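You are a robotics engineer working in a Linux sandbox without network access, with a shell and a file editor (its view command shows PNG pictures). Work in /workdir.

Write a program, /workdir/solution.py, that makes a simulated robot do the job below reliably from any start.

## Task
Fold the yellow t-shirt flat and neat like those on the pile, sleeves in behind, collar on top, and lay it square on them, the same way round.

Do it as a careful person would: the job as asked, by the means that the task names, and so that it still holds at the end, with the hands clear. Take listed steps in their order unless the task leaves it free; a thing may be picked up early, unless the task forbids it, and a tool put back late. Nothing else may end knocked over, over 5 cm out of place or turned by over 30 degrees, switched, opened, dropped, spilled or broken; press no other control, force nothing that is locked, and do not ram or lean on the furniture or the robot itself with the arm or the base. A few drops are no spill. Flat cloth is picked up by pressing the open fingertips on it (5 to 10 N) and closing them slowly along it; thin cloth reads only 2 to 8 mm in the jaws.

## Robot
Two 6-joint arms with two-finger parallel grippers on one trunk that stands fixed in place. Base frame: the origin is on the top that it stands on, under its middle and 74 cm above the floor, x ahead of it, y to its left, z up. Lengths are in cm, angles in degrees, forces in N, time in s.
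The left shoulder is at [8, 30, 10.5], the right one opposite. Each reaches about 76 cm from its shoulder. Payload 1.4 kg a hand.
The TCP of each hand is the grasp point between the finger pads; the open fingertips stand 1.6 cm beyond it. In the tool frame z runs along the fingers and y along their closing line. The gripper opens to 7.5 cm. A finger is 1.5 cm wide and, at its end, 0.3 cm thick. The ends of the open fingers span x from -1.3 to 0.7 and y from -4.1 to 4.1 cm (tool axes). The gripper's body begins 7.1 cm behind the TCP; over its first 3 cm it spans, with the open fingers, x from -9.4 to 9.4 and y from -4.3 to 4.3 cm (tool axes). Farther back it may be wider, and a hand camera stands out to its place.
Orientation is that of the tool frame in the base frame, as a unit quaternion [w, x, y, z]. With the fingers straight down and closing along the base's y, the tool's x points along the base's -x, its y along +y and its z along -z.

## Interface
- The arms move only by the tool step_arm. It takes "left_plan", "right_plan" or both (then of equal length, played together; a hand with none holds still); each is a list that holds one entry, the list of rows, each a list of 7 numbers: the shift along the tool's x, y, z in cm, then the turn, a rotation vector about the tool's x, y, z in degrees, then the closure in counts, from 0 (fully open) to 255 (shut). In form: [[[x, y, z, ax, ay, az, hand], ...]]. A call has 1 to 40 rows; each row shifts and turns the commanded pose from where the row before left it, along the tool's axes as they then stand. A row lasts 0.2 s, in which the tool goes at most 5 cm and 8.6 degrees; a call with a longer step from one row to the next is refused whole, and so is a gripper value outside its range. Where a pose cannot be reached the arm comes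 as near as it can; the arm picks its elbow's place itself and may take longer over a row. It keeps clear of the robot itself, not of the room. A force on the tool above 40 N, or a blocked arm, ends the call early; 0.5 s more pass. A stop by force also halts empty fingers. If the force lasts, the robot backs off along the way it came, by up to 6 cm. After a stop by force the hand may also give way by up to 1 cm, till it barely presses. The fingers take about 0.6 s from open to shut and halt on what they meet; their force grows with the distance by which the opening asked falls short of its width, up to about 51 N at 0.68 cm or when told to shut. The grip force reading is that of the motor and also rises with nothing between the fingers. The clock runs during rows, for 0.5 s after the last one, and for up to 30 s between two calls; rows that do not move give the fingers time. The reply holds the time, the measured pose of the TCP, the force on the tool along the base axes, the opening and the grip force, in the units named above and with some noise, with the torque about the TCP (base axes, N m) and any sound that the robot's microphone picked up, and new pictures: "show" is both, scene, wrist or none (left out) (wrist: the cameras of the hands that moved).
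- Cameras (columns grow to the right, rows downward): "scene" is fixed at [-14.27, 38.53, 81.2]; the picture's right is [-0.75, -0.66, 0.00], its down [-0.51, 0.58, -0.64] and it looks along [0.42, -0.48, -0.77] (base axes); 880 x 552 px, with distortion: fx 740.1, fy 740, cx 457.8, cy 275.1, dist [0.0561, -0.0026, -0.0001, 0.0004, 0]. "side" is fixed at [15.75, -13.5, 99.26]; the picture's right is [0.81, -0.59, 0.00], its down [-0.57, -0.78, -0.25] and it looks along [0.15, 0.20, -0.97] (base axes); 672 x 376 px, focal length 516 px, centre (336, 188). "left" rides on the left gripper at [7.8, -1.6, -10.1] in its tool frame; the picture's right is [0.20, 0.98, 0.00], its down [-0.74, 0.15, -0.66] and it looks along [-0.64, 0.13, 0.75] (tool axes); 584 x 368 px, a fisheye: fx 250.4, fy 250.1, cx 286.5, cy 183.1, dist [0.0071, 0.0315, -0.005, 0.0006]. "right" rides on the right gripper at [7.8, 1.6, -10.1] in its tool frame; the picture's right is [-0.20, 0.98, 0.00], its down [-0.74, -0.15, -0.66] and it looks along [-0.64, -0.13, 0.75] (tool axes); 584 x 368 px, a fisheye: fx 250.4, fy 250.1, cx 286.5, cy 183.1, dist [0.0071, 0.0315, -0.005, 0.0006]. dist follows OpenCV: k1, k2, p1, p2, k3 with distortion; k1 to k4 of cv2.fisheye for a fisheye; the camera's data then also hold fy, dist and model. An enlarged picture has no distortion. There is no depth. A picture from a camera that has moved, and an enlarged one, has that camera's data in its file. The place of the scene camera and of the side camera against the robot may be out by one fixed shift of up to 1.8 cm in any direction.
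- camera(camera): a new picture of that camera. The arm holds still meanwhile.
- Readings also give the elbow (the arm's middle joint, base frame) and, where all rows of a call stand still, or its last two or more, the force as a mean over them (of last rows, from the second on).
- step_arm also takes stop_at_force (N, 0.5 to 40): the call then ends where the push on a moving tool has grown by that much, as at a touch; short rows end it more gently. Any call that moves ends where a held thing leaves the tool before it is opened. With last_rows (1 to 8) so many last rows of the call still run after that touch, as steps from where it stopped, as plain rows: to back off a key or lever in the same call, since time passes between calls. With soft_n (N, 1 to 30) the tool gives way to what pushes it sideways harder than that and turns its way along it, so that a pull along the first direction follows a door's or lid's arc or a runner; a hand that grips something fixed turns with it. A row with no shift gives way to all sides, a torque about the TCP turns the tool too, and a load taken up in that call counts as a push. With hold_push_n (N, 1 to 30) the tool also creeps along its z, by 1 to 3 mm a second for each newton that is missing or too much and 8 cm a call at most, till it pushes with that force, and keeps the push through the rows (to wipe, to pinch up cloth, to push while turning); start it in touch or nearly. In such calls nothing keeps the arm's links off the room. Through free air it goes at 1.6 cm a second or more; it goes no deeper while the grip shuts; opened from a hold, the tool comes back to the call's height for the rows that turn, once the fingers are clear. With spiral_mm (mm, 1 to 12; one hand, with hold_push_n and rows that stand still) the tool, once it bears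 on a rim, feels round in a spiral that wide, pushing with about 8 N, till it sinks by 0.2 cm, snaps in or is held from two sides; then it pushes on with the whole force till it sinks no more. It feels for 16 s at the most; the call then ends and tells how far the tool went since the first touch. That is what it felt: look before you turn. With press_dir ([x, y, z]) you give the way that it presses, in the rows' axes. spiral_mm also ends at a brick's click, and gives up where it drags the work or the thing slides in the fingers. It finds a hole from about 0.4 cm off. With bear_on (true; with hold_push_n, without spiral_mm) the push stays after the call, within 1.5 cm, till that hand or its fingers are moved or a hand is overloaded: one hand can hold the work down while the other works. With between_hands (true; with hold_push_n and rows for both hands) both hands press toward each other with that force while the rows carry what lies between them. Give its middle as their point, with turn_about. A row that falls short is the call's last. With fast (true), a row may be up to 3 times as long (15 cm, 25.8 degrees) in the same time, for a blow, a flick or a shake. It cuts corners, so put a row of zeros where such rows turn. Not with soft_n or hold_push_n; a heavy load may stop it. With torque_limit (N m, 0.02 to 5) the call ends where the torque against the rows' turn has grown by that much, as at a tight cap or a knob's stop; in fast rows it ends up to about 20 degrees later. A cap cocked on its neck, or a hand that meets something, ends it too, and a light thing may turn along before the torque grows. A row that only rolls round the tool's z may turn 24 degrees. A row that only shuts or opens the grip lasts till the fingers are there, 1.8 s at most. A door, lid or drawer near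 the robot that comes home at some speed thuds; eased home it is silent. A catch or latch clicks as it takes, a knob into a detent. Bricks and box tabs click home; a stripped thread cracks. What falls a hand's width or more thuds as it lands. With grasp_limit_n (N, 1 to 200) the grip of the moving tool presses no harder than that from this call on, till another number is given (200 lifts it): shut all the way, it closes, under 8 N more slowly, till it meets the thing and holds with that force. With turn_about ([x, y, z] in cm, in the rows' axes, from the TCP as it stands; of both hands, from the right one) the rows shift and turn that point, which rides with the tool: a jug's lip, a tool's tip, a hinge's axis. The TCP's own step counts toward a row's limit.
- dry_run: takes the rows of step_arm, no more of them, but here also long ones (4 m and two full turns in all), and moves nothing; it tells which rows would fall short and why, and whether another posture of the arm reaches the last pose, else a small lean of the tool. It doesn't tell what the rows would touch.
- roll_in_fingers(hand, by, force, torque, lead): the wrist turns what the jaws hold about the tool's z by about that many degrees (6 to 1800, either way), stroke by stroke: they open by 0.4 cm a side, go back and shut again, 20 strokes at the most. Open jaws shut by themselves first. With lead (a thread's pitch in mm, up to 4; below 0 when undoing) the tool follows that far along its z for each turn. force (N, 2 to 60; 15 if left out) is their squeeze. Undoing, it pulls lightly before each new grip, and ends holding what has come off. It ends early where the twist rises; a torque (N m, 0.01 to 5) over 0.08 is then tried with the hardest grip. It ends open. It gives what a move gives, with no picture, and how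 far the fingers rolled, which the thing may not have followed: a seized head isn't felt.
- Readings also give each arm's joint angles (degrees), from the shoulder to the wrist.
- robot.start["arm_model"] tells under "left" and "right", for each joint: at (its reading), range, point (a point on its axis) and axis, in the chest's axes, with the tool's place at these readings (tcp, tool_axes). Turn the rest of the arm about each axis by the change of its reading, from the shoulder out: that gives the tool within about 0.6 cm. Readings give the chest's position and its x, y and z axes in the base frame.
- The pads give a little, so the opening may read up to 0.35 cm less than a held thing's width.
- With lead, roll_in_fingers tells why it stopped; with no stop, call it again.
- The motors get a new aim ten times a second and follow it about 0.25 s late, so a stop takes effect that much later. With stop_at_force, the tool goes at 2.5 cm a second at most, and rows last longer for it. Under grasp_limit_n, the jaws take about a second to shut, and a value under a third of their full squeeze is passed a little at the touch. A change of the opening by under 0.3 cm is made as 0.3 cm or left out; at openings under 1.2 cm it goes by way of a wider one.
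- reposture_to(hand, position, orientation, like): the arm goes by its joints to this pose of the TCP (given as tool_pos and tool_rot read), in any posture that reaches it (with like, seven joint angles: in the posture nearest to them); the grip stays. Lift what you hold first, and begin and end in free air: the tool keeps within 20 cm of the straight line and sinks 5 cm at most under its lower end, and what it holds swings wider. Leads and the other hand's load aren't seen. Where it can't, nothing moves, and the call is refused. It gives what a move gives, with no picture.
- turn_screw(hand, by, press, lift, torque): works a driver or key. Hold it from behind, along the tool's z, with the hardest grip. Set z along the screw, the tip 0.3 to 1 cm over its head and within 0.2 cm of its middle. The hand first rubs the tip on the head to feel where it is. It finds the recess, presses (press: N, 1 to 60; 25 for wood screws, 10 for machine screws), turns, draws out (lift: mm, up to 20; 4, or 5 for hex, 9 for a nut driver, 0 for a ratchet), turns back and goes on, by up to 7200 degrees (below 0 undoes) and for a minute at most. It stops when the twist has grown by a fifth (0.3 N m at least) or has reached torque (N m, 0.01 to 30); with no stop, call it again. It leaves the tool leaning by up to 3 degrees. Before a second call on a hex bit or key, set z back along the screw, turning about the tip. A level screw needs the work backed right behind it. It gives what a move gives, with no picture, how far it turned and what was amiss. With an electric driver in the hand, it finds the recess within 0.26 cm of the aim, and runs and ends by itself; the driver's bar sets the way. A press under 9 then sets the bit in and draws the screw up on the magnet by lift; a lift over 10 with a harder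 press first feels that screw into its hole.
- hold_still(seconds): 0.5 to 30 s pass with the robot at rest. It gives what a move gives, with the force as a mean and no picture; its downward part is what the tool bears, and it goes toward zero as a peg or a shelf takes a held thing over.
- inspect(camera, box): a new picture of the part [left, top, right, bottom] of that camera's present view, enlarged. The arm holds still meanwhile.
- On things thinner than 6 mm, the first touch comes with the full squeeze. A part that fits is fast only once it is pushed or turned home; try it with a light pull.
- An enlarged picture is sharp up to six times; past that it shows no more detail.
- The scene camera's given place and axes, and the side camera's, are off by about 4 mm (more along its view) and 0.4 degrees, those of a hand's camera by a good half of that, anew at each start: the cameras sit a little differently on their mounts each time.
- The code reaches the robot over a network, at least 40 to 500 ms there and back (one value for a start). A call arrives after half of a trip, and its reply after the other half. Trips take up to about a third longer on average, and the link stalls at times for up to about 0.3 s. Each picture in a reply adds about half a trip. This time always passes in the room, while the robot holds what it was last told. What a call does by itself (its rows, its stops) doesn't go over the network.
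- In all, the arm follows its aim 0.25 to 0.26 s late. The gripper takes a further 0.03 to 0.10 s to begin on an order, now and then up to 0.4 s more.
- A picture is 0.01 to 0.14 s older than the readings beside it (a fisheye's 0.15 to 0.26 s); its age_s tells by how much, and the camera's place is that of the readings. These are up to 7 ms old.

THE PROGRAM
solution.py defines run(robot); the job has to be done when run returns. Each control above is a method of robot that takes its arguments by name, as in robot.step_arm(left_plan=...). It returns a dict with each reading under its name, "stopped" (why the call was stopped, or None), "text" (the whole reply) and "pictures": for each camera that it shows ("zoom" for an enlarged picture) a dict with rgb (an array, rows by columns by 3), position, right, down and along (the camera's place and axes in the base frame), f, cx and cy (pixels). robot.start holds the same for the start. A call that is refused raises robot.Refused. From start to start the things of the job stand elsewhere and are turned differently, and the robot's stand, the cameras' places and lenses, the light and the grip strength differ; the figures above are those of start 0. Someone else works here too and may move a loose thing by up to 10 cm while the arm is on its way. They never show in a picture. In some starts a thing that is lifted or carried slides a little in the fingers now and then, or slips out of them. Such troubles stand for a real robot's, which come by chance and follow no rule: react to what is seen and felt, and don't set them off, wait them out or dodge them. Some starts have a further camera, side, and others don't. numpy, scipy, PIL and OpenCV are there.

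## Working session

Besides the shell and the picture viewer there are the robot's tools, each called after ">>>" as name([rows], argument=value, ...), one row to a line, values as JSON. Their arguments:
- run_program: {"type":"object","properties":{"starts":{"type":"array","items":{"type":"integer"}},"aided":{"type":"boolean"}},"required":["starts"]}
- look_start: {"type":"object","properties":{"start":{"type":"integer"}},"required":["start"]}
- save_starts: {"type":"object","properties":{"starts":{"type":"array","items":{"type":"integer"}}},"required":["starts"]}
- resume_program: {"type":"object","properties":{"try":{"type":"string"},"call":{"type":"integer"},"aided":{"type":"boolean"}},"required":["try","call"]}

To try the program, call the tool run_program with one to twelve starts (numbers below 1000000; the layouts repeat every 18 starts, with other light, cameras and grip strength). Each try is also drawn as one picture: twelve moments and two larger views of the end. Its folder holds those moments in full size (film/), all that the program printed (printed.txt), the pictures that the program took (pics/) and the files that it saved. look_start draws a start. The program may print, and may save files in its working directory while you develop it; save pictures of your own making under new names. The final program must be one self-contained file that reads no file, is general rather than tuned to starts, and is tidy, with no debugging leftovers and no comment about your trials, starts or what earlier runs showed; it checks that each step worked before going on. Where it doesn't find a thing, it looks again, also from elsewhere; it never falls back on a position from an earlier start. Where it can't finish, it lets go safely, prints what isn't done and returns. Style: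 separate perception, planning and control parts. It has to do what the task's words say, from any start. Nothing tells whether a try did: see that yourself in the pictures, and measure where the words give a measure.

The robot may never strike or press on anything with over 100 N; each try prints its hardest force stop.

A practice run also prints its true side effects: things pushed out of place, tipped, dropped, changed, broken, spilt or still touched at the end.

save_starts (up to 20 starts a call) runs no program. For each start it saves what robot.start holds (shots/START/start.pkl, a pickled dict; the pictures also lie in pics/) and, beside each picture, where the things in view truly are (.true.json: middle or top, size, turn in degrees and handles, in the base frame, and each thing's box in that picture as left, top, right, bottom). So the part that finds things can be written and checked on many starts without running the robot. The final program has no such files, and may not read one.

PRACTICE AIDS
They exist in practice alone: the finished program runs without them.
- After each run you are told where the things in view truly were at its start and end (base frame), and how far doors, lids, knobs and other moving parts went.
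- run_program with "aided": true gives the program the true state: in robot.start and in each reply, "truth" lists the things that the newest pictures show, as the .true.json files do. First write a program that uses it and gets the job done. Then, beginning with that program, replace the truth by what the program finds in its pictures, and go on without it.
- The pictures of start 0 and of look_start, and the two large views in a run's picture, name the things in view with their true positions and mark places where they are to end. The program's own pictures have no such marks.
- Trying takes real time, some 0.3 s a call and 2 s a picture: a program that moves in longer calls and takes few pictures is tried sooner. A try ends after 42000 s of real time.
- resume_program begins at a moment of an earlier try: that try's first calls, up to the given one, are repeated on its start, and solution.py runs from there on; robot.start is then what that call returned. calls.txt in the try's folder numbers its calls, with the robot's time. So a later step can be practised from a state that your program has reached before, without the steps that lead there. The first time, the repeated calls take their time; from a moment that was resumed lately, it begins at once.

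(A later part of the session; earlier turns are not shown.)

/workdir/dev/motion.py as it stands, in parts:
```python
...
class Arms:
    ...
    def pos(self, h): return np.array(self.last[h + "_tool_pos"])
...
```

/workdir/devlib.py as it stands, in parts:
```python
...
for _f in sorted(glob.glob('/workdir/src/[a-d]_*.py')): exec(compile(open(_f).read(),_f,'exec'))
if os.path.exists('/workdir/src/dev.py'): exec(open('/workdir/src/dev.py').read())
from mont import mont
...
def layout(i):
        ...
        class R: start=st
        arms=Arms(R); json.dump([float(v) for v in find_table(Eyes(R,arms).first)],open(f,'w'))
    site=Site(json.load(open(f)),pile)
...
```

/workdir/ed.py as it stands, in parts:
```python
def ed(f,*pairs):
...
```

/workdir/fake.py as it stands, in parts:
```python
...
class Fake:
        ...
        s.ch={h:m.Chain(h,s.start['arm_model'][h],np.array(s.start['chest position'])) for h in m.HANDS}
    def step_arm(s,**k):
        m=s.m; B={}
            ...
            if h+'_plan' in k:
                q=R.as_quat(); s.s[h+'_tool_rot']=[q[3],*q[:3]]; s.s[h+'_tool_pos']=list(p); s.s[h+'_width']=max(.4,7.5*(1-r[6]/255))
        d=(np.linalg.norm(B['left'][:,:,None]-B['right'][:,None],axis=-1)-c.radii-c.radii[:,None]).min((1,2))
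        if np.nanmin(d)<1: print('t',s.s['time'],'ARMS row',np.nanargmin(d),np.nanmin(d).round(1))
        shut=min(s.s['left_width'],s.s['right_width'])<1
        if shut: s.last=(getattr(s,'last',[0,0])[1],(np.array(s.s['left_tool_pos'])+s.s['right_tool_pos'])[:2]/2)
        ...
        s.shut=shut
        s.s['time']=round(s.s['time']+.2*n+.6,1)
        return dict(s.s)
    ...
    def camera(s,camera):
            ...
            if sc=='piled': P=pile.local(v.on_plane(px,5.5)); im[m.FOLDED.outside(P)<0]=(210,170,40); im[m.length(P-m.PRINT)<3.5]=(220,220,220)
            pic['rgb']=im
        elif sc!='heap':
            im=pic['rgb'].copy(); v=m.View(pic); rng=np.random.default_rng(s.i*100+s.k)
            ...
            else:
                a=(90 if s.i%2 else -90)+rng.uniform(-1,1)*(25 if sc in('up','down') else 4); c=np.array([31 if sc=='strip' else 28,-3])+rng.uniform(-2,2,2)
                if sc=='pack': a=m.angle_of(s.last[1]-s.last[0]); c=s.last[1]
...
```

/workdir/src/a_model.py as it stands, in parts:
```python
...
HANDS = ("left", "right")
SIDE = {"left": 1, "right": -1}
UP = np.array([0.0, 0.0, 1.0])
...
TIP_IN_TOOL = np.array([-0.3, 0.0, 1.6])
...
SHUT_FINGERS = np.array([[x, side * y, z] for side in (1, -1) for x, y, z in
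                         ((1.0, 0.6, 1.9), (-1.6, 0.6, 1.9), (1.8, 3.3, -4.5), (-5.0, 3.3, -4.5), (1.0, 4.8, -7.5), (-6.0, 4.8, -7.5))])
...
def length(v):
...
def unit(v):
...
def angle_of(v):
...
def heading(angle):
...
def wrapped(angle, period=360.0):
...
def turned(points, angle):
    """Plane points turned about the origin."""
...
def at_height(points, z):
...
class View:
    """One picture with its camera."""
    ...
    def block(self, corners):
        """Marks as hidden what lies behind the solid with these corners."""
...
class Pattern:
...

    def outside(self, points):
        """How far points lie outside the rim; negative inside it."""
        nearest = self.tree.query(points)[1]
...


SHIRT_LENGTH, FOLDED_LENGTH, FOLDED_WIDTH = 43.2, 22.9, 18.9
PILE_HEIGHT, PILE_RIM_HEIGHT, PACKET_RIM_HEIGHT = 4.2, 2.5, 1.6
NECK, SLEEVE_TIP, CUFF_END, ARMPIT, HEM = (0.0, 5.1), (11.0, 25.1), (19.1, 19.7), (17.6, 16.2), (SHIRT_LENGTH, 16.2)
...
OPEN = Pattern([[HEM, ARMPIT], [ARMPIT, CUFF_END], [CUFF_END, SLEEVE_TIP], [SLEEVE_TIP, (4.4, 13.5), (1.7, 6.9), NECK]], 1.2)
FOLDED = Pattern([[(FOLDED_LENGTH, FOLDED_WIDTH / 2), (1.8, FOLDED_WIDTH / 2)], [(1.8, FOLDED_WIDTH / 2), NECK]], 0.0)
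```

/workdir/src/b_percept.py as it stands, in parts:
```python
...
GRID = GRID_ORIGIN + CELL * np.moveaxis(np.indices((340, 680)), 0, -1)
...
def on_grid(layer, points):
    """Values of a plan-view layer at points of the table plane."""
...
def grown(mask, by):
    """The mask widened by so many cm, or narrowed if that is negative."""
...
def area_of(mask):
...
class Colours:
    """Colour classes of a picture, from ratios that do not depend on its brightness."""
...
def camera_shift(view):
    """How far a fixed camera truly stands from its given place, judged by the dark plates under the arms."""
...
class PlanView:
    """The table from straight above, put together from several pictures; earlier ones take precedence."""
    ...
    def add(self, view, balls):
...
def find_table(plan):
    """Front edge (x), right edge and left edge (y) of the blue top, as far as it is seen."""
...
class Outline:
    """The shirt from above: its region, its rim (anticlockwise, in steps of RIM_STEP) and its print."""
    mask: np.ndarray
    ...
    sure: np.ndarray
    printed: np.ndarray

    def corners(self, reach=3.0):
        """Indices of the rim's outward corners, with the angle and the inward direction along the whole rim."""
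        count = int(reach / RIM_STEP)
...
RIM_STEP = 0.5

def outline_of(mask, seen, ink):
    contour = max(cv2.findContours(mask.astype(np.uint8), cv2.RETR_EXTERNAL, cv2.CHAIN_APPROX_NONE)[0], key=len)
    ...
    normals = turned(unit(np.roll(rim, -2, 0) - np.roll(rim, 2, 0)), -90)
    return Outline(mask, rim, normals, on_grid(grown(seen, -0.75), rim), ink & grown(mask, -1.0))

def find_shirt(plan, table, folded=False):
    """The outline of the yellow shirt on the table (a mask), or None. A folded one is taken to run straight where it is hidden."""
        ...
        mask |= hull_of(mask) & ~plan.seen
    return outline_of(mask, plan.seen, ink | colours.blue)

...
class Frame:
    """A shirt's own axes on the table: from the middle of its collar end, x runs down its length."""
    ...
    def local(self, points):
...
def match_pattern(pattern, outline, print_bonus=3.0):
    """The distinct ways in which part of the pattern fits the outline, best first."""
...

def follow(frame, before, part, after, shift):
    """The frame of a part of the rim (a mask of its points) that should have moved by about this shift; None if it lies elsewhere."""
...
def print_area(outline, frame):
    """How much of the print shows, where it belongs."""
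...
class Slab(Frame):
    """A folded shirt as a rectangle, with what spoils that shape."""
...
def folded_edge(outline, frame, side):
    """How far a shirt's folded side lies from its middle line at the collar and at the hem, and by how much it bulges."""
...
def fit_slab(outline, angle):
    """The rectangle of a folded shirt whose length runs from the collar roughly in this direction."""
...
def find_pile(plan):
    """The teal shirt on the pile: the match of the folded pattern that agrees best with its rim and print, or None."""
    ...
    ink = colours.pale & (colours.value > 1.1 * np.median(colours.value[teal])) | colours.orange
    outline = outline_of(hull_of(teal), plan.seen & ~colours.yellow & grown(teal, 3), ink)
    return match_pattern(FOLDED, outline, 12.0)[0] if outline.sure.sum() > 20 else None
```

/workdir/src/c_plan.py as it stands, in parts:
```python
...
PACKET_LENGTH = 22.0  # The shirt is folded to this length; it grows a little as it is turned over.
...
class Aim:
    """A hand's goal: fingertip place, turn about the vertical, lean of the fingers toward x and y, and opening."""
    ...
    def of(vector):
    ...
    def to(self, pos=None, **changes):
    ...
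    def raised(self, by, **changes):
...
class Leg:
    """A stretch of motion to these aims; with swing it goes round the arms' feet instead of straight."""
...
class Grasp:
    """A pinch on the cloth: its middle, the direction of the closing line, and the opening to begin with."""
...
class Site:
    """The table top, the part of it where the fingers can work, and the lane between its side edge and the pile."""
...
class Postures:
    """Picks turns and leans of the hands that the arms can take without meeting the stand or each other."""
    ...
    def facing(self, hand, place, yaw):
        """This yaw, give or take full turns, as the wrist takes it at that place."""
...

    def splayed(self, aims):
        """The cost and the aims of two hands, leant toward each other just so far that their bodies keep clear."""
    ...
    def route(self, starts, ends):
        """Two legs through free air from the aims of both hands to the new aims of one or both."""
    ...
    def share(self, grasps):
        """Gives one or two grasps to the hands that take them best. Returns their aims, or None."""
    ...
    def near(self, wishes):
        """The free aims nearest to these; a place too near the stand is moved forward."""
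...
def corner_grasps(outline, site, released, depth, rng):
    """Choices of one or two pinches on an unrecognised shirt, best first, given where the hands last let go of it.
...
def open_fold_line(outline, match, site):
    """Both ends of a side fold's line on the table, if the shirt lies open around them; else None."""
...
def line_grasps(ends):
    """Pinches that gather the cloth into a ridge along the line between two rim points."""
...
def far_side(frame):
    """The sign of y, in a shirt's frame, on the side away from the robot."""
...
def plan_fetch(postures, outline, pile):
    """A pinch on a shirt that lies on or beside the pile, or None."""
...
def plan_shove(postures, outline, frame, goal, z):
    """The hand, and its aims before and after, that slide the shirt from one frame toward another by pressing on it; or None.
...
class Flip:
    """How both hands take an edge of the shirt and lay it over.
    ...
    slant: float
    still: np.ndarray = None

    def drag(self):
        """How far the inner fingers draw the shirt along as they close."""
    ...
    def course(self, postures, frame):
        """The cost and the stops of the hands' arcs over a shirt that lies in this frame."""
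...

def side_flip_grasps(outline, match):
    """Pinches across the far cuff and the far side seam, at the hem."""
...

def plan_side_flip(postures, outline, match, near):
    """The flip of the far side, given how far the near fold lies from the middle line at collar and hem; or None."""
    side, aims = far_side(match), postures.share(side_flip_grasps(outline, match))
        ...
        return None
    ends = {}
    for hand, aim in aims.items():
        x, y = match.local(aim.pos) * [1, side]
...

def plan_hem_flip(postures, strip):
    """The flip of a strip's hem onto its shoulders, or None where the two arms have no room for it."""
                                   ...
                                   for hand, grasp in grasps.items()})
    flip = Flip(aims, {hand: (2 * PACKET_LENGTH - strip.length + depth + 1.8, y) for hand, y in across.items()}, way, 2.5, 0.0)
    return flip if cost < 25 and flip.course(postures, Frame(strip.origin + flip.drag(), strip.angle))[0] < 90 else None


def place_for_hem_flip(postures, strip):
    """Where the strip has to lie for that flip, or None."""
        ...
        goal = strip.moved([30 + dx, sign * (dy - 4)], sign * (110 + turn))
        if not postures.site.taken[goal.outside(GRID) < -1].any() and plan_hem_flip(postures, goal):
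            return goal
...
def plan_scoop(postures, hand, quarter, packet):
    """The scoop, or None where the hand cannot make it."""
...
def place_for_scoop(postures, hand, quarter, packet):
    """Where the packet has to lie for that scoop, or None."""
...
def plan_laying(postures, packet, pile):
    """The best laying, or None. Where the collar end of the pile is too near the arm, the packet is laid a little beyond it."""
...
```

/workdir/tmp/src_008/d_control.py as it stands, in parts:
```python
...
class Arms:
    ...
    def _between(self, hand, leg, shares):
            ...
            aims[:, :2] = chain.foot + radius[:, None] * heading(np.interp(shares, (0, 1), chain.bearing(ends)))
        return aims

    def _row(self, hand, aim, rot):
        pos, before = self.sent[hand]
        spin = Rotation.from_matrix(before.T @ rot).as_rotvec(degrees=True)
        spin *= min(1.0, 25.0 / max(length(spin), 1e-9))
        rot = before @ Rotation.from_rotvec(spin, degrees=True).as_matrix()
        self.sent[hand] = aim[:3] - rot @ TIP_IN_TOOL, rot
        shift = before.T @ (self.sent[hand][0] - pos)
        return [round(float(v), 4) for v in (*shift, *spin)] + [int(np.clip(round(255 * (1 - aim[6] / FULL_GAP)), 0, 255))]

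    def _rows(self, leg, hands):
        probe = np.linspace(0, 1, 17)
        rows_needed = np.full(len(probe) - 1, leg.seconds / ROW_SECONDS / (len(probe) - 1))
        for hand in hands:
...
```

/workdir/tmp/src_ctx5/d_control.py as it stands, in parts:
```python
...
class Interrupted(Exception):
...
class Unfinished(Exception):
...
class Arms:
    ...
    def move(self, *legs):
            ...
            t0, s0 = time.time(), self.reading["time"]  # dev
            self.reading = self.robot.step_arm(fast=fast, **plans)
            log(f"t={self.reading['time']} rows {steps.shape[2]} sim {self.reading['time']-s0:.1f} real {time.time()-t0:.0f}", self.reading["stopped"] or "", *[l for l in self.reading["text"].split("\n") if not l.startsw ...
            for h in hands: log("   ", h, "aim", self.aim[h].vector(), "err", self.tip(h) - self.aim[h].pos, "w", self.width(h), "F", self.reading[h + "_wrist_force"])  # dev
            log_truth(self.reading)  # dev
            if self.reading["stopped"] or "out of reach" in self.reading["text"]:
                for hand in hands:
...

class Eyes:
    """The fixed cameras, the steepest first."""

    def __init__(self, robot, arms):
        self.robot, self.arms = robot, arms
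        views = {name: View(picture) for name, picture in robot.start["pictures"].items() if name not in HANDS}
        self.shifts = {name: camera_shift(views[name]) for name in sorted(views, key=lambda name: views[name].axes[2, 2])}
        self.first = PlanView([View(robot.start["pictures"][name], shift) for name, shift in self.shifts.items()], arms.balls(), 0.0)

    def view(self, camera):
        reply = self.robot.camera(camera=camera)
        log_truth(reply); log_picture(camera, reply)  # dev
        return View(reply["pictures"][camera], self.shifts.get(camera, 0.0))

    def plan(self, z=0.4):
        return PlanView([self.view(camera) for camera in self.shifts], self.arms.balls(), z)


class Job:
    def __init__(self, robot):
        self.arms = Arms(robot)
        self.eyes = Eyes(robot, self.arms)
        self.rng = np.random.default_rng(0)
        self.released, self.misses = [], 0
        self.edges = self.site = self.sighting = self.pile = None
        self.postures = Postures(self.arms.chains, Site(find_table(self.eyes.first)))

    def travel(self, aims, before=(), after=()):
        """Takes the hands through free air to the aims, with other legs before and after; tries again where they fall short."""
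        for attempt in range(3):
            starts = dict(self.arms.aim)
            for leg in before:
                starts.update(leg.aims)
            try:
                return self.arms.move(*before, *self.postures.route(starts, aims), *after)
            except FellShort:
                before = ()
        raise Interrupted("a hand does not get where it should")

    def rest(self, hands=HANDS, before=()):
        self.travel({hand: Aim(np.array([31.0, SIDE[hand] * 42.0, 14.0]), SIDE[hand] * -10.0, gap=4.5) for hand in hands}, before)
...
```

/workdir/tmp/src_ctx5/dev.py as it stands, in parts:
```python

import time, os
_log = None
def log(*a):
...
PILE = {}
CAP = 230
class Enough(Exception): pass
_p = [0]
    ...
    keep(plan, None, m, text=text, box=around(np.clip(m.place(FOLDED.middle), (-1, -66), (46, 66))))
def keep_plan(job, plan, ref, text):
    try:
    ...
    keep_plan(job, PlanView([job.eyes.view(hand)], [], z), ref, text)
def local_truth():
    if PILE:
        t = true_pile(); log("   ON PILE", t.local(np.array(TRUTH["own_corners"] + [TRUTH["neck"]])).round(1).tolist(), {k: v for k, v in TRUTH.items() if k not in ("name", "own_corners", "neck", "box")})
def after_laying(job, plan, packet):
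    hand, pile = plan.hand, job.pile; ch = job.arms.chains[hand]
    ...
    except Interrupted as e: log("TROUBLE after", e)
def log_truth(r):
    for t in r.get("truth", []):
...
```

```bash
cd /workdir && cp -r src tmp/src_ctx6 && python - <<'E'
s=open('src/d_control.py').read()
head=s[:s.index('class Eyes:')]
head=head.replace('''            self.reading = self.robot.step_arm(fast=fast, **plans)
''','''            try:
                self.reading = self.robot.step_arm(fast=fast, **plans)
            except self.robot.Refused as refusal:
                self.reading = {**self.reading, "stopped": f"refused: {refusal}"}
''')
body='''class Eyes:
    """Takes pictures. Plan views come from the fixed cameras, the steepest first."""

    def __init__(self, robot, arms):
        self.robot, self.arms = robot, arms
        views = {name: View(picture) for name, picture in robot.start["pictures"].items() if name not in HANDS}
        self.shifts = {name: camera_shift(views[name]) for name in sorted(views, key=lambda name: views[name].axes[2, 2])}

    def view(self, camera):
        reply = self.robot.camera(camera=camera)
        log_truth(reply); log_picture(camera, reply)  # dev
        view = View(reply["pictures"][camera], self.shifts.get(camera, 0.0))
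        if camera in HANDS:
            view.block(self.arms.tip(camera) + (SHUT_FINGERS - TIP_IN_TOOL) @ self.arms.rot(camera).T)
        return view

    def plan(self, z):
        return PlanView([self.view(camera) for camera in self.shifts], self.arms.balls(), z)


class Moves:
    """The motions that the job is made of."""

    def __init__(self, arms, eyes, postures):
        self.arms, self.eyes, self.postures = arms, eyes, postures
        self.released = []

    def _releasing(self, hands, drift=(0.0, 0.0)):
        """Legs that open the hands and raise them, drifting off the cloth and apart."""
        aims = {hand: self.arms.aim[hand] for hand in hands}
        middle = np.mean([aim.pos for aim in aims.values()], 0)

        def shifted(times, up):
            return {hand: aim.to(aim.pos + times * at_height(drift + 0.5 * unit(aim.pos - middle)[:2], 0.6) + up * UP, gap=max(aim.gap, 3.5))
                    for hand, aim in aims.items()}

        return [Leg(shifted(1, 0), seconds=0.4), Leg(shifted(2, 1)), Leg(shifted(2, 6), 30)]

    def travel(self, aims, before=(), after=()):
        """Takes the empty hands through free air to the aims, with other legs before and after; tries again where they fall short."""
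        for _ in range(3):
            starts = dict(self.arms.aim)
            for leg in before:
                starts.update(leg.aims)
            try:
                return self.arms.move(*before, *self.postures.route(starts, aims), *after)
            except FellShort:
                before = self._releasing(aims)
        raise Interrupted("a hand does not get where it should")

    def rest(self, hands=HANDS, before=(), place=(31.0, 42.0, 14.0)):
        """Takes the hands aside, out of the cameras' way."""
        self.travel({hand: Aim(np.array(place) * [1, SIDE[hand], 1], SIDE[hand] * -10.0, gap=4.5) for hand in hands}, before)

    def look_from(self, aims):
        (hand,) = aims
        self.travel(aims, after=[Leg(aims, seconds=0.4)])
        return self.eyes.view(hand)

    def _check_grip(self, hands):
        if not all(self.arms.holds(hand) for hand in hands):
            raise Interrupted("a hand holds no cloth")

    def _track(self, frame, outline, part, shift):
        """The shirt's frame as it lies now, judged by a part of its rim that should have moved by about this shift."""
        plan = self.eyes.plan(outline.z)
        if on_grid(grown(plan.seen, -1.5), outline.rim[part] + shift).sum() * RIM_STEP < 25:
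            log("NOTE blind")  # dev
            return Frame(frame.origin + shift, frame.angle)
        now = find_shirt(plan, self.postures.site.table)
        found = now and follow(frame, outline, part, now, shift)
        keep(plan, now, text="track " + (f"{found.origin - frame.origin} {found.angle - frame.angle:.1f} for {shift}" if found else "lost"))  # dev
        if not found:
            raise Interrupted("the shirt has been moved")
        return found

    def _approach(self, aims, clear):
        """Brings the open hands just above the aims."""
        high = {hand: aim.raised(clear) for hand, aim in aims.items()}
        self.travel(self.postures.splayed(high)[1] if len(high) == 2 else high,
                    after=[Leg({hand: aim.raised(2.5) for hand, aim in aims.items()}, 25)])

    def _pinch(self, aims, clear=7.0):
        """Presses the open fingertips on the cloth, closes them along it and lifts it a little."""
        self._approach(aims, clear)
        down = {hand: self.postures.pressing(hand, aim) for hand, aim in aims.items()}
        shut = {hand: aim.to(gap=0.0) for hand, aim in down.items()}
        self.arms.move(Leg(down, seconds=0.4), Leg(down), Leg(shut), Leg(shut),
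                       Leg({hand: aim.raised(3.0, gap=0.0) for hand, aim in aims.items()}, seconds=0.4))
        self._check_grip(aims)

    def _let_go(self, hands, drift=(0.0, 0.0)):
        self.released = [self.arms.aim[hand].pos[:2] for hand in hands]
        self.rest(hands, self._releasing(hands, drift))

    def drag_out(self, aims):
        """Lets the shirt hang from one hand and lays it down at full length."""
        self._pinch(aims, 12.0)
        (hand,) = aims
        side, chain, site = SIDE[hand], self.arms.chains[hand], self.postures.site

        def at(y, z):
            place = np.array([site.centre[0] - 3, y, z])
            return {hand: Aim(place, chain.bearing(place))}

        start, end = np.clip([-side * 19, side * 23], site.lane[0] + 2, site.lane[1] - 2)
        self.arms.move(Leg(at(0.5 * aims[hand].pos[1], 35)), Leg(at(start, 57)), Leg(at(start, 50)), Leg(at(start, 57)),
                       Leg(at(end - side * 8, 18), 35), Leg(at(end, 3), 35))
        self._check_grip(aims)
        self._let_go(aims)

    def _stretch(self, aims, taut):
        """Takes the shirt in both hands, lifts it and, unless it lay taut between them, moves them apart until it pulls."""
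        self._pinch(aims)
        line = aims["left"].pos - aims["right"].pos
        yaws = {hand: aim.yaw + wrapped(90 - angle_of(line)) for hand, aim in aims.items()}
        lifted = {hand: aim.to(aim.pos + 12 * UP - SIDE[hand] * unit(line), gap=0.0) for hand, aim in aims.items()}
        span = length(line) - 2
        legs = [Leg(self.postures.near(lifted)), Leg(self.postures.abreast(span, yaws, 33, 41))]
        while True:
            span += 5
            self.arms.move(*legs, Leg(self.postures.abreast(span, yaws, 33, 41)))
            self._check_grip(HANDS)
            reached, legs = self.arms.tip("left")[1] - self.arms.tip("right")[1], []
            if span - reached > 3 or span > 54:
                return reached - 0.3 * (span - reached), yaws
            if taut:
                return span, yaws

    def spread(self, aims, taut=False):
        """Shakes the shirt out between both hands and draws it onto the table toward the robot."""
        span, yaws = self._stretch(aims, taut)
        path = 2 * [(33, 33, 45), (33, 42, 45)] + [(50, 38, 35), (50, 33, 25), (29.5, 16, 30), (18.5, 4, 25), (15.5, 1.5, 15)]
        self.arms.move(*(Leg(self.postures.abreast(span, yaws, x, z), speed) for x, z, speed in path))
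        self._check_grip(HANDS)
        self._let_go(HANDS, (-0.8, 0.0))

    def flip(self, flip, outline, frame):
        """Takes an edge of the shirt in both hands and lays it over."""
        self._pinch(flip.aims)
        *arc, last = flip.course(self.postures, self._track(frame, outline, flip.still, flip.drag()))[1]
        self.arms.move(*(Leg(stop, 14) for stop in arc), Leg(last, 12))
        self._check_grip(HANDS)
        self._let_go(HANDS, 1.7 * flip.way)

    def shove(self, hand, start, end):
        """Slides the shirt along by pressing the open fingertips on it."""
        self._approach({hand: start.raised(3.5)}, 7.0)
        end = end.to(end.pos + 0.5 * unit(at_height(end.pos - start.pos, 0.0)))
        self.arms.move(Leg({hand: start}, seconds=0.8), Leg({hand: start}), Leg({hand: end}, 12, max(abs(end.yaw - start.yaw) / 50, 0.8)),
                       Leg({hand: end}), Leg({hand: end.raised(8.0)}, 20))

    def _feel_for_table(self, hand, aim):
        """Lowers the hand by little steps, and returns how far above this aim it meets the table."""
        for up in np.arange(1.4, -2.0, -0.6):
            self.arms.move(Leg({hand: aim.raised(up)}, 2.5))
            if self.arms.tip(hand)[2] - self.arms.aim[hand].pos[2] > 1.3:
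                break
        return self.arms.tip(hand)[2] - aim.pos[2]

    def scoop(self, hand, scoop, outline, packet):
        """Takes the packet by all the layers of its folded end and lifts it."""
        self.travel({hand: scoop.outside.raised(9.0)}, after=[Leg({hand: scoop.outside.raised(3.5)}, 12)])
        if length(self._track(packet, outline, outline.sure, np.zeros(2)).origin - packet.origin) > 2.5:
            raise Interrupted("the shirt has been moved")
        up = self._feel_for_table(hand, scoop.outside) + 0.2
        log("NOTE z0", up)  # dev
        self.arms.move(Leg({hand: scoop.outside.raised(up)}, 4), Leg({hand: scoop.inside.raised(up)}, 6), Leg({hand: scoop.inside.raised(up)}),
                       Leg({hand: scoop.shut}, seconds=0.8), Leg({hand: scoop.shut}))
        self.eyes.view(hand)  # dev
        self._check_grip([hand])
        self.arms.move(*(Leg({hand: aim}, 14) for aim in scoop.lifting))
        self._check_grip([hand])

    def lay(self, laying):
        """Carries the hanging packet to the pile and lays it down."""
        hand = laying.hand
        self.arms.move(*(replace(leg, speed=20, seconds=1.6) for leg in self.postures.route(self.arms.aim, {hand: laying.above})))
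        self.eyes.view(hand)  # dev
        self._check_grip([hand])
        self.arms.move(*(Leg({hand: aim}, 12) for aim in laying.lowering), Leg({hand: laying.lowering[-1]}),
                       *(Leg({hand: aim}, 12, 0.6) for aim in laying.leaving))
        self.released = []

    def put_down(self):
        """After a mishap: lays whatever hangs in the hands in the middle of the table, and clears them."""
        released = self.released
        for _ in range(3):
            try:
                held = [hand for hand in HANDS if self.arms.holds(hand) and self.arms.tip(hand)[2] > 7]
                idle = [hand for hand in HANDS if hand not in held]
                if idle:
                    self._let_go(idle)
                    self.released = released
                if held:
                    centre = self.postures.site.centre
                    aims = {hand: Aim(at_height(centre + [-2, SIDE[hand] * 14], 4.0), SIDE[hand] * -20.0) for hand in held}
                    high = {hand: aim.to(at_height(aim.pos, max(self.arms.tip(hand)[2], 25.0))) for hand, aim in aims.items()}
                    self.arms.move(*self.postures.route(self.arms.aim, high), Leg(aims, 30))
                    self._let_go(held)
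                return
            except Interrupted:
                continue


class Job:
    """The steps of the job. Each looks first, acts only if the shirt lies as it should, and returns the next step."""

    MOST_STEPS = 70

    def __init__(self, robot):
        self.arms = Arms(robot)
        self.eyes = Eyes(robot, self.arms)
        self.edges = find_table(self.eyes.plan(0.0))
        self.postures = Postures(self.arms.chains, Site(self.edges))
        self.moves = Moves(self.arms, self.eyes, self.postures)
        self.rng = np.random.default_rng(0)
        self.pile = self.lookout = self.direction = None
        self.steps_left, self.repeats, self.misses, self.stalls, self.restarts = self.MOST_STEPS, 0, 0, 0, 0

    def work(self):
        step = self.survey
        while step:
            if self.steps_left == 0:
                raise Unfinished("the shirt did not come to lie neatly on the pile")
            self.steps_left -= 1
            log("STEP", step.__name__, self.arms.reading["time"]); check_cap(self, step)  # dev
            try:
                following, self.misses = step(), 0
            except Interrupted:
                log("TROUBLE", sys.exc_info()[1])  # dev
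                self.moves.put_down()
                following, self.misses = step, self.misses + 1
            step, self.repeats = following, self.repeats + 1 if following == step else 0

    def _note_pile(self, frame):
        self.pile = Slab(frame.origin, frame.angle)
        self.postures.site = Site(self.edges, self.pile)

    def _locate_pile(self, guess):
        """Finds the pile with a hand's camera, starting from a rough placing of it, if there is one."""
        sweep = [Frame(self.arms.chains[hand].foot + 17 * heading(SIDE[hand] * bearing), SIDE[hand] * bearing)
                 for bearing in (55, 15, 100, -30) for hand in HANDS]
        tries = 0
        while guess or sweep:
            guess = guess or sweep.pop(0)
            self.lookout = self.postures.lookout(guess.place(FOLDED.middle), guess.angle + 90)
            plan = PlanView([self.moves.look_from(self.lookout)], [], PILE_RIM_HEIGHT)
            found = find_pile(plan)
            if found: keep_pile(plan, found)  # dev
            if found and found.fit.mean() > 0.5 and length(guess.local(found.place(FOLDED.middle)) - FOLDED.middle) < 5:
                return self._note_pile(found)
            guess, tries = (found, tries + 1) if tries < 3 else (None, 0)
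        raise Unfinished("the pile was not found")

    def _find_shirt(self, z):
        """The shirt's outline. Where the fixed cameras show too little of it, the hands' cameras look too."""
        site, plan = self.postures.site, self.eyes.plan(z)
        outline = find_shirt(plan, site.table)
        places = [self.pile.middle(), site.centre, site.centre + [-5, 35], site.centre - [5, 35]]
        while places and (outline is None or outline.sure.mean() < 0.6):
            if outline:
                places.sort(key=lambda place: length(outline.rim[~outline.sure] - place).mean())
            plan.add(self.moves.look_from(self.postures.lookout(places.pop(0))), [])
            self.moves.rest()
            outline = find_shirt(plan, site.table)
        if outline is None or outline.sure.sum() < 20:
            raise Unfinished("the yellow shirt was not found on the table")
        self.plan = plan  # dev
        return outline

    def _passes(self, flaw):
        """Whether to go on with work of this flaw. The demand eases with each new beginning, and ends when no other is possible."""
        log("NOTE flaw", round(float(flaw), 2))  # dev
        return flaw <= (1 + 0.15 * self.restarts if self.steps_left > 14 else 3)

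    def _begin_anew(self):
        self.restarts, self.moves.released = self.restarts + 1, []
        return self.open_up

    def _shove(self, outline, frame, goal):
        """Slides the shirt on the table toward a goal. Tells whether that could be done."""
        shove = self.repeats < 6 and goal and plan_shove(self.postures, outline, frame, goal, 0.6)
        if shove:
            hand, start, end = shove
            self.moves.shove(hand, self.postures.pressing(hand, start), self.postures.pressing(hand, end))
            self.direction = frame.angle + end.yaw - start.yaw
            self.moves.rest([hand])
        return bool(shove)

    def survey(self):
        """Finds the table's edges and the pile."""
        self.moves.rest()
        self.edges = find_table(self.eyes.plan(0.0))
        self._locate_pile(find_pile(self.eyes.plan(PILE_RIM_HEIGHT))
                          or find_pile(PlanView([self.eyes.view(hand) for hand in HANDS], [], PILE_RIM_HEIGHT)))
        self.moves.rest()
        log("site", self.postures.site.front, self.postures.site.lane, self.pile)  # dev
        return self.open_up

    def open_up(self):
        """One move toward a shirt that lies open. The last one lays it face down, with its near side folded onto its back."""
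        outline = self._find_shirt(0.4)
        site, match = self.postures.site, recognise(outline)
        note = f" {match and round(match.score)} A{area_of(outline.mask):.0f} P{area_of(outline.printed):.0f} t{self.arms.reading['time']:.0f}"  # dev
        line = open_fold_line(outline, match, site) if match and self.misses < 3 else None
        aims = line is not None and self.postures.share(line_grasps(line))
        if aims:
            keep(self.plan, outline, match, line_grasps(line), "fold" + note)  # dev
            across = (aims["left"].pos - aims["right"].pos)[:2]
            flap_ahead = (line[0] - match.place(OPEN.middle)) @ turned(across, -90) > 0
            self.moves.spread(aims, taut=True)
            self.direction, self.stalls = 90.0 * np.sign(across @ heading(match.angle)), 0
            return self.fold_far_side if flap_ahead and print_area(outline, match) > 2.5 else self.open_up
        depth, choices = min(3.0 + self.misses, 5.0), []
        self.stalls = self.stalls + 1 if match and self.stalls < 6 else 0
        if self.stalls:
            choices = (shoulder_grasps if self.stalls in (4, 6) else side_grasps)(outline, match, site, depth)
        tag = "corner" if not choices else "shoulder" if self.stalls in (4, 6) else "side"  # dev
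        choices += corner_grasps(outline, site, self.moves.released, depth, self.rng)
        possible = list(itertools.islice(filter(None, map(self.postures.share, choices)), max(self.misses, 1)))
        aims = possible[-1] if possible else plan_fetch(self.postures, outline, self.pile)
        if not aims:
            raise Unfinished("the yellow shirt lies out of reach")
        keep(self.plan, outline, match, [Grasp(a.pos[:2], a.yaw + 90, a.gap) for a in aims.values()], tag + note)  # dev
        (self.moves.spread if len(aims) == 2 else self.moves.drag_out)(aims)
        return self.open_up

    def fold_far_side(self):
        """Folds the far side and sleeve onto the shirt's back, which leaves a strip."""
        outline = self._find_shirt(0.4)
        match = recognise(outline)
        keep(self.plan, outline, match, text="first")  # dev
        if not match or abs(wrapped(match.angle - self.direction)) > 30 or print_area(outline, match) > 2.5:
            return self.open_up
        if not self._passes(near_side_flaw(outline, match)):
            return self.open_up
        beyond = match.place(np.array(SLEEVE_TIP) * [1, far_side(match)])[0] - min(self.postures.site.front, 50.0)
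        if beyond > -1.0:
            moved = self._shove(outline, match, Frame(match.origin - [beyond + 2.2, 0], match.angle))
            return self.fold_far_side if moved else self.open_up
        flip = self.misses < 3 and self._passes(far_side_flaw(match)) and plan_side_flip(self.postures, outline, match)
        if not flip:
            return self.open_up
        self.moves.flip(flip, outline, match)
        return self.fold_hem

    def fold_hem(self):
        """Folds the strip's hem onto its shoulders, which leaves a packet."""
        outline = self._find_shirt(1.0)
        strip = fit_slab(outline, self.direction)
        keep(self.plan, outline, slab=strip, text="strip")  # dev
        if self.misses > 3 or not self._passes(strip.flaw(SHIRT_LENGTH)):
            return self._begin_anew()
        flip = plan_hem_flip(self.postures, outline, strip)
        if flip:
            self.moves.flip(flip, outline, strip)
            return self.check_pile
        return self.fold_hem if self._shove(outline, strip, place_for_hem_flip(self.postures, outline, strip)) else self._begin_anew()

    def check_pile(self):
        """Looks at the pile again, since it may have been moved."""
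        self._locate_pile(self.pile)
        self.moves.rest()
        return self.carry

    def carry(self):
        """Turns the packet face up and lays it on the pile."""
        outline = self._find_shirt(PACKET_RIM_HEIGHT)
        packet = fit_slab(outline, self.direction)
        keep(self.plan, outline, slab=packet, text="packet")  # dev
        if self.pile.outside(packet.middle()) < 0:
            return self.square_up
        if self.misses > 3 or not self._passes(packet.flaw(PACKET_LENGTH)) or print_area(outline, packet) > 20:
            return self._begin_anew()
        laying = plan_laying(self.postures, packet, self.pile)
        if laying is None:
            raise Unfinished("the shirt is folded, but the pile is out of reach")
        hand, quarter = laying.hand, -laying.quarter
        scoop = plan_scoop(self.postures, hand, quarter, packet)
        if scoop:
            log("NOTE laying", hand, laying.quarter, laying.cost)  # dev
            self.moves.scoop(hand, scoop, outline, packet)
            self.moves.lay(laying)
            return self.square_up
        return self.carry if self._shove(outline, packet, place_for_scoop(self.postures, hand, quarter, packet)) else self._begin_anew()

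    def square_up(self):
        """Slides the shirt square on the pile, or takes it off again if it is not neat. Returns None when the job is done."""
        view = self.moves.look_from(self.lookout)
        plan = PlanView([view], [], PILE_HEIGHT + PACKET_RIM_HEIGHT)
        outline = find_shirt(plan, self.pile.outside(GRID) < 16, folded=True)
        if outline is None:
            self.moves.rest()
            return self._begin_anew()
        self._note_pile(moved_pile(PlanView([view], [], PILE_RIM_HEIGHT), self.pile) or self.pile)
        laid = fit_slab(outline, self.pile.angle)
        keep_laid(plan, outline, laid, self.pile)  # dev
        flaw = 0.7 * laid.flaw(FOLDED_LENGTH) if print_area(outline, laid) > 8 else np.inf
        askew = length(laid.middle() - self.pile.middle()) + 0.2 * abs(wrapped(laid.angle - self.pile.angle))
        if askew > 1.0 + 0.1 * self.repeats and self.repeats < 6 and flaw < 2:
            goal = laid.moved(self.pile.middle(), self.pile.angle)
            shove = plan_shove(self.postures, outline, laid, goal, PILE_HEIGHT + 0.5 - 0.15 * self.repeats)
            if shove:
                self.moves.shove(*shove)
                return self.square_up
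        if askew < 2.2 and flaw <= 1.2:
            return None
        aims = self.steps_left > 14 and plan_fetch(self.postures, outline, self.pile)
        if not aims:
            raise Unfinished("the shirt lies on the pile, but not neatly")
        check_cap(self, self.open_up, 0)  # dev
        self.moves.drag_out(aims)
        self.restarts += 1
        return self.open_up


def run(robot):
    cv2.setNumThreads(1)
    log_truth(robot.start)  # dev
    job = Job(robot)
    try:
        job.work()
    except Unfinished as reason:
        print(f"Not done: {reason}.")
        job.moves.put_down()
    try:
        job.moves.rest(place=(30.0, 22.0, 28.0))
    except Interrupted as trouble:
        print(f"Not done: the hands are not clear of the work ({trouble}).")
'''
open('src/d_control.py','w').write(head+body)
E
cat > tmp/p2.py <<'E'
from ed import ed
ed('b','''    printed: np.ndarray

''','''    printed: np.ndarray
    z: float

''','its rim (anticlockwise, in steps of RIM_STEP) and its print."""','its rim (anticlockwise, in steps of RIM_STEP, at height z) and its print."""',
'def outline_of(mask, seen, ink):','def outline_of(mask, seen, ink, z):',
'ink & grown(mask, -1.0))','ink & grown(mask, -1.0), z)',
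'outline_of(mask, plan.seen, ink | colours.blue)','outline_of(mask, plan.seen, ink | colours.blue, plan.z)',
'grown(teal, 3), ink)','grown(teal, 3), ink, plan.z)',
'''def follow(''','''def recognise(outline):
    """The match of the open pattern, if one is clearly the best; else None."""
    best, *others = match_pattern(OPEN, outline)
    return best if best.score > max([25.5] + [match.score for match in others]) + 2.5 else None


def follow(''',
'''    def outside(self, points):
        """How far points lie outside the rectangle''','''    def flaw(self, wanted_length):
        """Its worst fault, as a multiple of what is allowed."""
        faults = [self.length - wanted_length, self.width - FOLDED_WIDTH, self.taper, self.skew, self.overhang, 1 - self.fill, self.collar]
        return (np.abs(faults) / [1.8, 2.0, 2.8, 2.8, 1.5, 0.11, 1.8]).max()

    def outside(self, points):
        """How far points lie outside the rectangle''',
'''    return match_pattern(FOLDED, outline, 12.0)[0] if outline.sure.sum() > 20 else None''','''    return match_pattern(FOLDED, outline, 12.0)[0] if outline.sure.sum() > 20 else None


def moved_pile(plan, pile):
    """Where the pile now stands if it shows well outside its known place; else None."""
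    beside = pile.outside(GRID)
    stray = grown(Colours(plan.rgb).teal & plan.seen & (beside > 1.5) & (beside < 14), -0.5)
    found = area_of(stray) > 12 and find_pile(plan)
    if not found or abs(wrapped(found.angle - pile.angle, 180)) > 40:
        return None
    return pile.moved(found.place(FOLDED.middle), pile.angle + wrapped(found.angle - pile.angle, 180))''')
ed('c','''    def splayed(self, aims):''','''    def pressing(self, hand, aim):
        """The aim, so far under the surface that the soft arm presses on it with a few newtons."""
        return aim.raised(-min(0.35 + (length(aim.pos[:2] - self.chains[hand].foot) / 35) ** 2, 2.0))

    def splayed(self, aims):''',
'''                return aims
        return wishes
''','''                return aims
        return wishes

    def abreast(self, span, yaws, x, z):
        """Both hands at this x and z, so far apart across the table."""
        middle = self.site.middle(span + 3)
        return self.near({hand: Aim(np.array([x, middle + SIDE[hand] * span / 2, z]), yaws[hand]) for hand in HANDS})

    def lookout(self, place, yaw=None):
        """The aim from which the nearer hand's camera looks down on a place."""
        hand = "left" if place[1] > 0 else "right"
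        yaw = self.chains[hand].bearing(place) + 90 if yaw is None else self.facing(hand, place, yaw)
        return self.near({hand: Aim(at_height(place - 3 * heading(yaw), 17.0), yaw, tuple(-15 * heading(yaw)))})
''',
'''    still: np.ndarray = None
''','''    still: np.ndarray
''',
'''def side_flip_grasps(outline, match):''','''def near_side_flaw(outline, match):
    """The worst fault of the near side's fold, as a multiple of what is allowed."""
    (top, bottom), bulge = folded_edge(outline, match, -far_side(match))
    log("NOTE near", top.round(1), bottom.round(1), bulge.round(1))  # dev
    return max(abs(top - FOLDED_WIDTH / 2) / 1.6, abs(bottom - FOLDED_WIDTH / 2) / 2.0, abs(top - bottom) / 2.5, bulge / 1.3)


def far_side_flaw(match):
    """How much of the rim that should lie open is out of place, as a multiple of what is allowed."""
    return (1 - match.fit[far_side(match) * OPEN.points[:, 1] > -6].mean()) / 0.25


def side_flip_grasps(outline, match):''',
'''def plan_side_flip(postures, outline, match, near):
    """The flip of the far side, given how far the near fold lies from the middle line at collar and hem; or None."""''','''def plan_side_flip(postures, outline, match):
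    """The flip of the far side about a line that runs parallel to the near fold, or None."""''',
'''    ends = {}
''','''    ends, near = {}, folded_edge(outline, match, -side)[0]
''',
'def plan_hem_flip(postures, strip):','def plan_hem_flip(postures, outline, strip):',
'''    flip = Flip(aims, {hand: (2 * PACKET_LENGTH - strip.length + depth + 1.8, y) for hand, y in across.items()}, way, 2.5, 0.0)
''','''    ends = {hand: (2 * PACKET_LENGTH - strip.length + depth + 1.8, y) for hand, y in across.items()}
    flip = Flip(aims, ends, way, 2.5, 0.0, strip.local(outline.rim)[:, 0] < 26)
''',
'def place_for_hem_flip(postures, strip):','def place_for_hem_flip(postures, outline, strip):',
'plan_hem_flip(postures, goal)','plan_hem_flip(postures, outline, goal)')
s=open('/workdir/src/dev.py').read()
a=s.index('def keep_plan('); b=s.index('def local_truth')
s=s[:a]+'''def keep_laid(plan, outline, slab, ref):
    keep(plan, outline, slab=slab, text=f"laid {ref.local(slab.middle()) - [ref.length / 2, 0]} {wrapped(slab.angle - ref.angle):.0f} P{print_area(outline, slab):.0f}", box=around(ref.middle(), 20), k=4, also=ref)
    local_truth()
def check_cap(job, step, cap=None):
    if step == job.open_up and job.arms.reading["time"] > (CAP if cap is None or REDO else cap): raise Unfinished("cap")
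'''+s[b:]
a=s.index('def after_laying('); b=s.index('def log_truth')
s=s[:a]+s[b:]
s=s.replace('import time, os','import time, os, sys').replace('CAP = 230\nclass Enough(Exception): pass','CAP, REDO = 260, False')
open('/workdir/src/dev.py','w').write(s)
E
PYTHONPATH=. python tmp/p2.py && python build.py && python - <<'E'
import re
s=open('/workdir/fake.py').read()
s=s.replace("s.s[h+'_width']=max(.4,7.5*(1-r[6]/255))","s.s[h+'_width']=max(.4*s.low(h,P,rows),7.5*(1-r[6]/255))")
s=s.replace("    def step_arm(s,**k):","""    def low(s,h,P,rows):
        s.held=getattr(s,'held',{})
        for p,r in zip(P,rows):
            if r[6]==255 and p[2]<4: s.held[h]=True
            elif r[6]<200 and s.held.get(h): s.held[h]=False; s.rel=True
        if P[:,2].min()<6 and rows[-1][6]==0 and P[-1,2]>P[:,2].min()+5 and len(rows)>8 and P[0,2]<11: 
            low=P[P[:,2]<P[:,2].min()+1.2]; turn=-sum(r[5] for r in rows); print('shove',h,low[0].round(),low[-1].round(),round(turn))
            if hasattr(s,'pose'): c,a=s.pose; s.pose=low[-1,:2]+s.m.turned(c-low[0,:2],turn/1.08),a+turn/1.08
        return bool(s.held.get(h))
    def step_arm(s,**k):""")
s=s[:s.index("        shut=min(")]+"        if getattr(s,'rel',0): s.k+=1; s.rel=False\n"+s[s.index("        s.s['time']=round"):]
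a=s.index("                a=(90 if s.i%2"); b=s.index("            pic['rgb']=im\n        return dict(pictures")
s=s[:a]+"""                if sc in('up','down'): a=(90 if s.i%2 else -90)+rng.uniform(-25,25); c=np.array([28,-3])+rng.uniform(-2,2,2)
                else:
                    if not hasattr(s,'pose'): s.pose=np.array([24,-2.])+rng.uniform(-1,1,2),(90 if s.i%2 else -90)+rng.uniform(-3,3)
                    c,a=s.pose
                T=lambda P: c+m.turned(np.array(P)-m.OPEN.middle,a); P=m.OPEN.points.copy()
                if sc=='first': g=np.sign(a); P[:,1]=g*np.minimum(g*P[:,1],9.5)
                if sc in('strip','pack'): P[:,1]=np.clip(P[:,1],-9.5,9.5)
                if sc=='pack': P[:,0]=np.minimum(P[:,0],22)
                if sc!='piled': poly(T(P),(210,170,40))
                if sc=='up': poly(T([[12,0],[20,4],[20,-4]]),(220,220,220))
"""+s[b:]
open('/workdir/fake.py','w').write(s)
E
sed -i 's/find_table(Eyes(R,arms).first)/find_table(PlanView([View(st["pictures"][n],sh) for n,sh in Eyes(R,arms).shifts.items()],arms.balls(),0.0))/' devlib.py
time python fake.py 1 heap,up,first,strip,pack,piled; grep -E "STEP|==|NOTE|TROUBLE" tmp/fake_start1/log.txt | cut -c1-150
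```

```text
shove right [22. -4. -1.] [30. -6. -1.] 19
shove left [25. 36.  5.] [25. 38.  5.] -5
shove left [25. 36.  5.] [25. 38.  5.] -5
shove left [25. 36.  4.] [25. 38.  4.] -5
shove left [25. 36.  4.] [25. 38.  4.] -5
shove left [25. 36.  4.] [25. 38.  4.] -5
shove left [25. 36.  4.] [25. 38.  4.] -5
STEP survey 0.0
== s01 pile 50 0.67 [-0.   0.2] 0.1 []
STEP open_up 5.0
== s02 corner None A270 P0 t5 [(array([27.6, -7.5]), 114, np.float64(6.0))]
STEP open_up 15.8
== s03 fold 88 A1449 P31 t16 [(array([ 42.4, -14. ]), 202, 4.2), (array([28.9, 20. ]), 202, 4.2)]
STEP fold_far_side 29.8
== s04 first []
NOTE near 9.2 9.2 0.1
NOTE flaw 0.17
NOTE flaw 0.25
== s05 track [-0.  -0.1] -0.0 for [2.2 0.1] []
STEP fold_hem 39.6
== s06 strip []
NOTE flaw 0.64
STEP fold_hem 46.0
== s07 strip []
NOTE flaw 0.63
== s08 track [0.1 0. ] 0.9 for [-0.7  2.1] []
STEP check_pile 57.2
== s09 pile 49 0.65 [-0.   0.1] 0.7 []
STEP carry 61.2
== s10 packet []
NOTE flaw 0.43
NOTE laying left 90 14.533333333333333
== s11 track [-0. -0.] -0.1 for [0. 0.] []
NOTE z0 -1.3995872258224022
STEP square_up 86.6
== s12 laid [-0.1 -1.1] 4 P21 []
STEP square_up 93.6
== s13 laid [-0.1 -1.1] 4 P21 []
STEP square_up 101.0
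== s14 laid [-0.1 -1.1] 4 P21 []
STEP square_up 108.0
== s15 laid [-0.1 -1.1] 4 P21 []
STEP square_up 114.6
== s16 laid [-0.1 -1.1] 4 P21 []
STEP square_up 121.2
== s17 laid [-0.1 -1.1] 4 P21 []
STEP square_up 127.6
== s18 laid [-0.1 -1.1] 4 P21 []
real	0m10.286s
user	0m8.457s
sys	0m0.520s
```

```bash
cd /workdir && for i in 0 2 3 4 5 6 7 8 9 10 11 12 13 14 15 16 17; do echo "-- $i"; python fake.py $i heap,up,first,strip,pack,piled 2>&1 | uniq | tail -7; grep -E "TROUBLE|laying" tmp/fake_start$i/log.txt | cut -c1-150;  grep laid tmp/fake_start$i/log.txt | tail -1; done; python mont.py tmp/a.jpg 3 480 tmp/fake_start1/s12.jpg tmp/fake_start1/s09.jpg tmp/fake_start1/s08.jpg
```

```text
-- 0
shove right [23. -3. -1.] [30.  7. -1.] -24
shove left [36. 14. -1.] [ 32. -14.  -1.] -97
shove right [ 32. -15.  -0.] [ 29. -11.  -0.] -49
NOTE laying left 90 3.5
== s14 laid [-0.1 -0.4] 2 P31 []
-- 2
t 76.0 right STAND [ 18. -30.   9.] 1.0
Not done: the yellow shirt was not found on the table.
-- 3
shove right [29. -1. -1.] [21. -1. -1.] 0
t 44.6 left STAND [18. 18.  4.] 0.3
t 44.6 right STAND [ 12. -11.   9.] -0.2
shove right [17. -2. -0.] [30. -4. -1.] 18
shove left [22. 52.  5.] [21. 53.  5.] -5
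shove left [22. 52.  4.] [21. 53.  4.] -5
NOTE laying left 90 4.7666666666666675
== s19 laid [-0.1 -0.9] 4 P22 []
-- 4
shove left [21.  1. -1.] [30.  7. -1.] -20
shove left [34. 13. -1.] [ 32. -14.  -1.] -97
shove right [ 29. -12.  -0.] [ 32. -10.  -1.] -49
NOTE laying left 90 3.566666666666667
== s14 laid [-0.1 -0.3] 2 P33 []
-- 5
t 57.8 left STAND [18. 29.  9.] 0.6
t 77.4 left STAND [18. 30.  9.] 0.9
scenarios used up
-- 6
shove left [22.  1. -1.] [30.  7. -1.] -24
shove left [35. 13. -1.] [ 32. -14.  -1.] -97
shove right [ 30. -11.  -0.] [ 33. -10.  -1.] -49
shove left [19. 50.  5.] [19. 52.  5.] -4
shove left [19. 50.  4.] [19. 52.  4.] -4
NOTE laying left 90 4.022222222222222
== s20 laid [-0.1 -0.8] 4 P25 []
-- 7
t 57.4 right REACH [ 18. -29.   9.] -1.0
t 57.4 right STAND [ 18. -29.   9.] -4.2
Not done: the yellow shirt was not found on the table.
-- 8
shove right [28. -2. -1.] [26. -2. -1.] 0
shove left [20. -0. -1.] [29.  6. -1.] -19
shove left [34. 13. -1.] [ 32. -14.  -1.] -97
shove right [ 29. -11.  -0.] [ 33. -10.  -1.] -49
shove left [26. 49.  5.] [26. 50.  5.] -5
shove left [26. 49.  4.] [26. 50.  4.] -5
NOTE laying left 90 4.966666666666667
== s21 laid [-0.1 -1. ] 4 P21 []
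-- 9
shove right [22. -3. -1.] [30. -7. -1.] 20
shove right [ 35. -13.  -1.] [32. 14. -1.] 97
shove left [30. 14. -0.] [30. 11. -0.] 49
NOTE laying right 90 2.3
== s15 laid [-0.1 -0.1] 0 P33 []
-- 10
shove right [28. -2. -1.] [22. -3. -1.] 0
t 43.6 left STAND [13.  7.  9.] 0.2
shove right [17. -2. -1.] [30.  5. -1.] -23
shove left [35. 13. -1.] [ 32. -14.  -1.] -97
shove right [ 30. -11.  -1.] [ 33. -10.  -1.] -49
shove left [21. 44.  5.] [21. 45.  5.] -3
shove left [21. 44.  4.] [21. 45.  4.] -3
NOTE laying left 90 3.6999999999999997
== s18 laid [-0.1 -0.7] 3 P25 []
-- 11
t 27.2 left STAND [14. 18.  4.] 0.8
shove right [27. -3. -1.] [21. -3. -1.] 0
t 43.2 left STAND [19. 16.  4.] 1.0
t 43.2 right STAND [ 12. -13.   4.] 0.6
shove right [17. -4. -0.] [31. -4. -1.] 20
shove left [23. 34.  5.] [23. 36.  5.] -4
shove left [23. 34.  4.] [23. 36.  4.] -4
NOTE laying left 90 21.22222222222222
== s19 laid [-0.1 -1. ] 4 P16 []
-- 12
shove right [26. -2. -1.] [21. -2. -1.] 0
t 45.0 left STAND [13.  8.  9.] 0.3
shove right [16. -1. -1.] [30.  5. -1.] -19
shove left [34. 13. -1.] [ 32. -14.  -1.] -97
shove right [ 28. -12.  -0.] [ 33. -10.  -1.] -49
NOTE laying left 90 3.3
== s16 laid [-0.1 -0.2] 1 P33 []
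-- 13
shove right [22. -6. -0.] [31. -8. -1.] 23
shove left [26. 33.  5.] [26. 35.  5.] -6
shove left [26. 33.  4.] [26. 35.  4.] -6
Not done: cap.
NOTE laying left 90 15.080625736689324
== s18 laid [-0.1 -1.3] 6 P24 []
-- 14
shove right [28. -3. -1.] [26. -3. -1.] 0
shove right [21. -1. -1.] [30.  7. -1.] -23
shove left [35. 13. -1.] [ 32. -14.  -1.] -97
shove right [ 31. -14.  -0.] [ 30. -11.  -1.] -48
shove left [17. 49.  5.] [17. 50.  5.] -3
shove left [17. 49.  4.] [17. 50.  4.] -3
NOTE laying left 90 3.5999999999999996
== s18 laid [-0.1 -0.7] 3 P27 []
-- 15
t 58.0 left STAND [18. 29.  4.] 0.3
t 77.4 left STAND [18. 30.  9.] 0.9
scenarios used up
-- 16
shove right [28. -3. -1.] [27. -3. -1.] 0
shove right [21. -0. -1.] [30.  5. -1.] -24
shove left [35. 11. -1.] [ 32. -14.  -1.] -97
shove right [ 29. -12.  -0.] [ 32. -10.  -1.] -48
shove left [24. 38.  5.] [25. 39.  5.] -5
shove left [24. 38.  4.] [25. 39.  4.] -5
NOTE laying left 90 12.856222005285087
== s21 laid [-0.1 -1. ] 5 P18 []
-- 17
shove right [28. -4. -1.] [22. -4. -1.] 0
shove right [18. -4. -0.] [31. -5. -1.] 24
shove left [21. 53.  5.] [21. 54.  5.] -4
shove left [21. 53.  4.] [21. 54.  4.] -4
NOTE laying left 90 4.344444444444445
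== s19 laid [-0.1 -0.8] 4 P25 []
```

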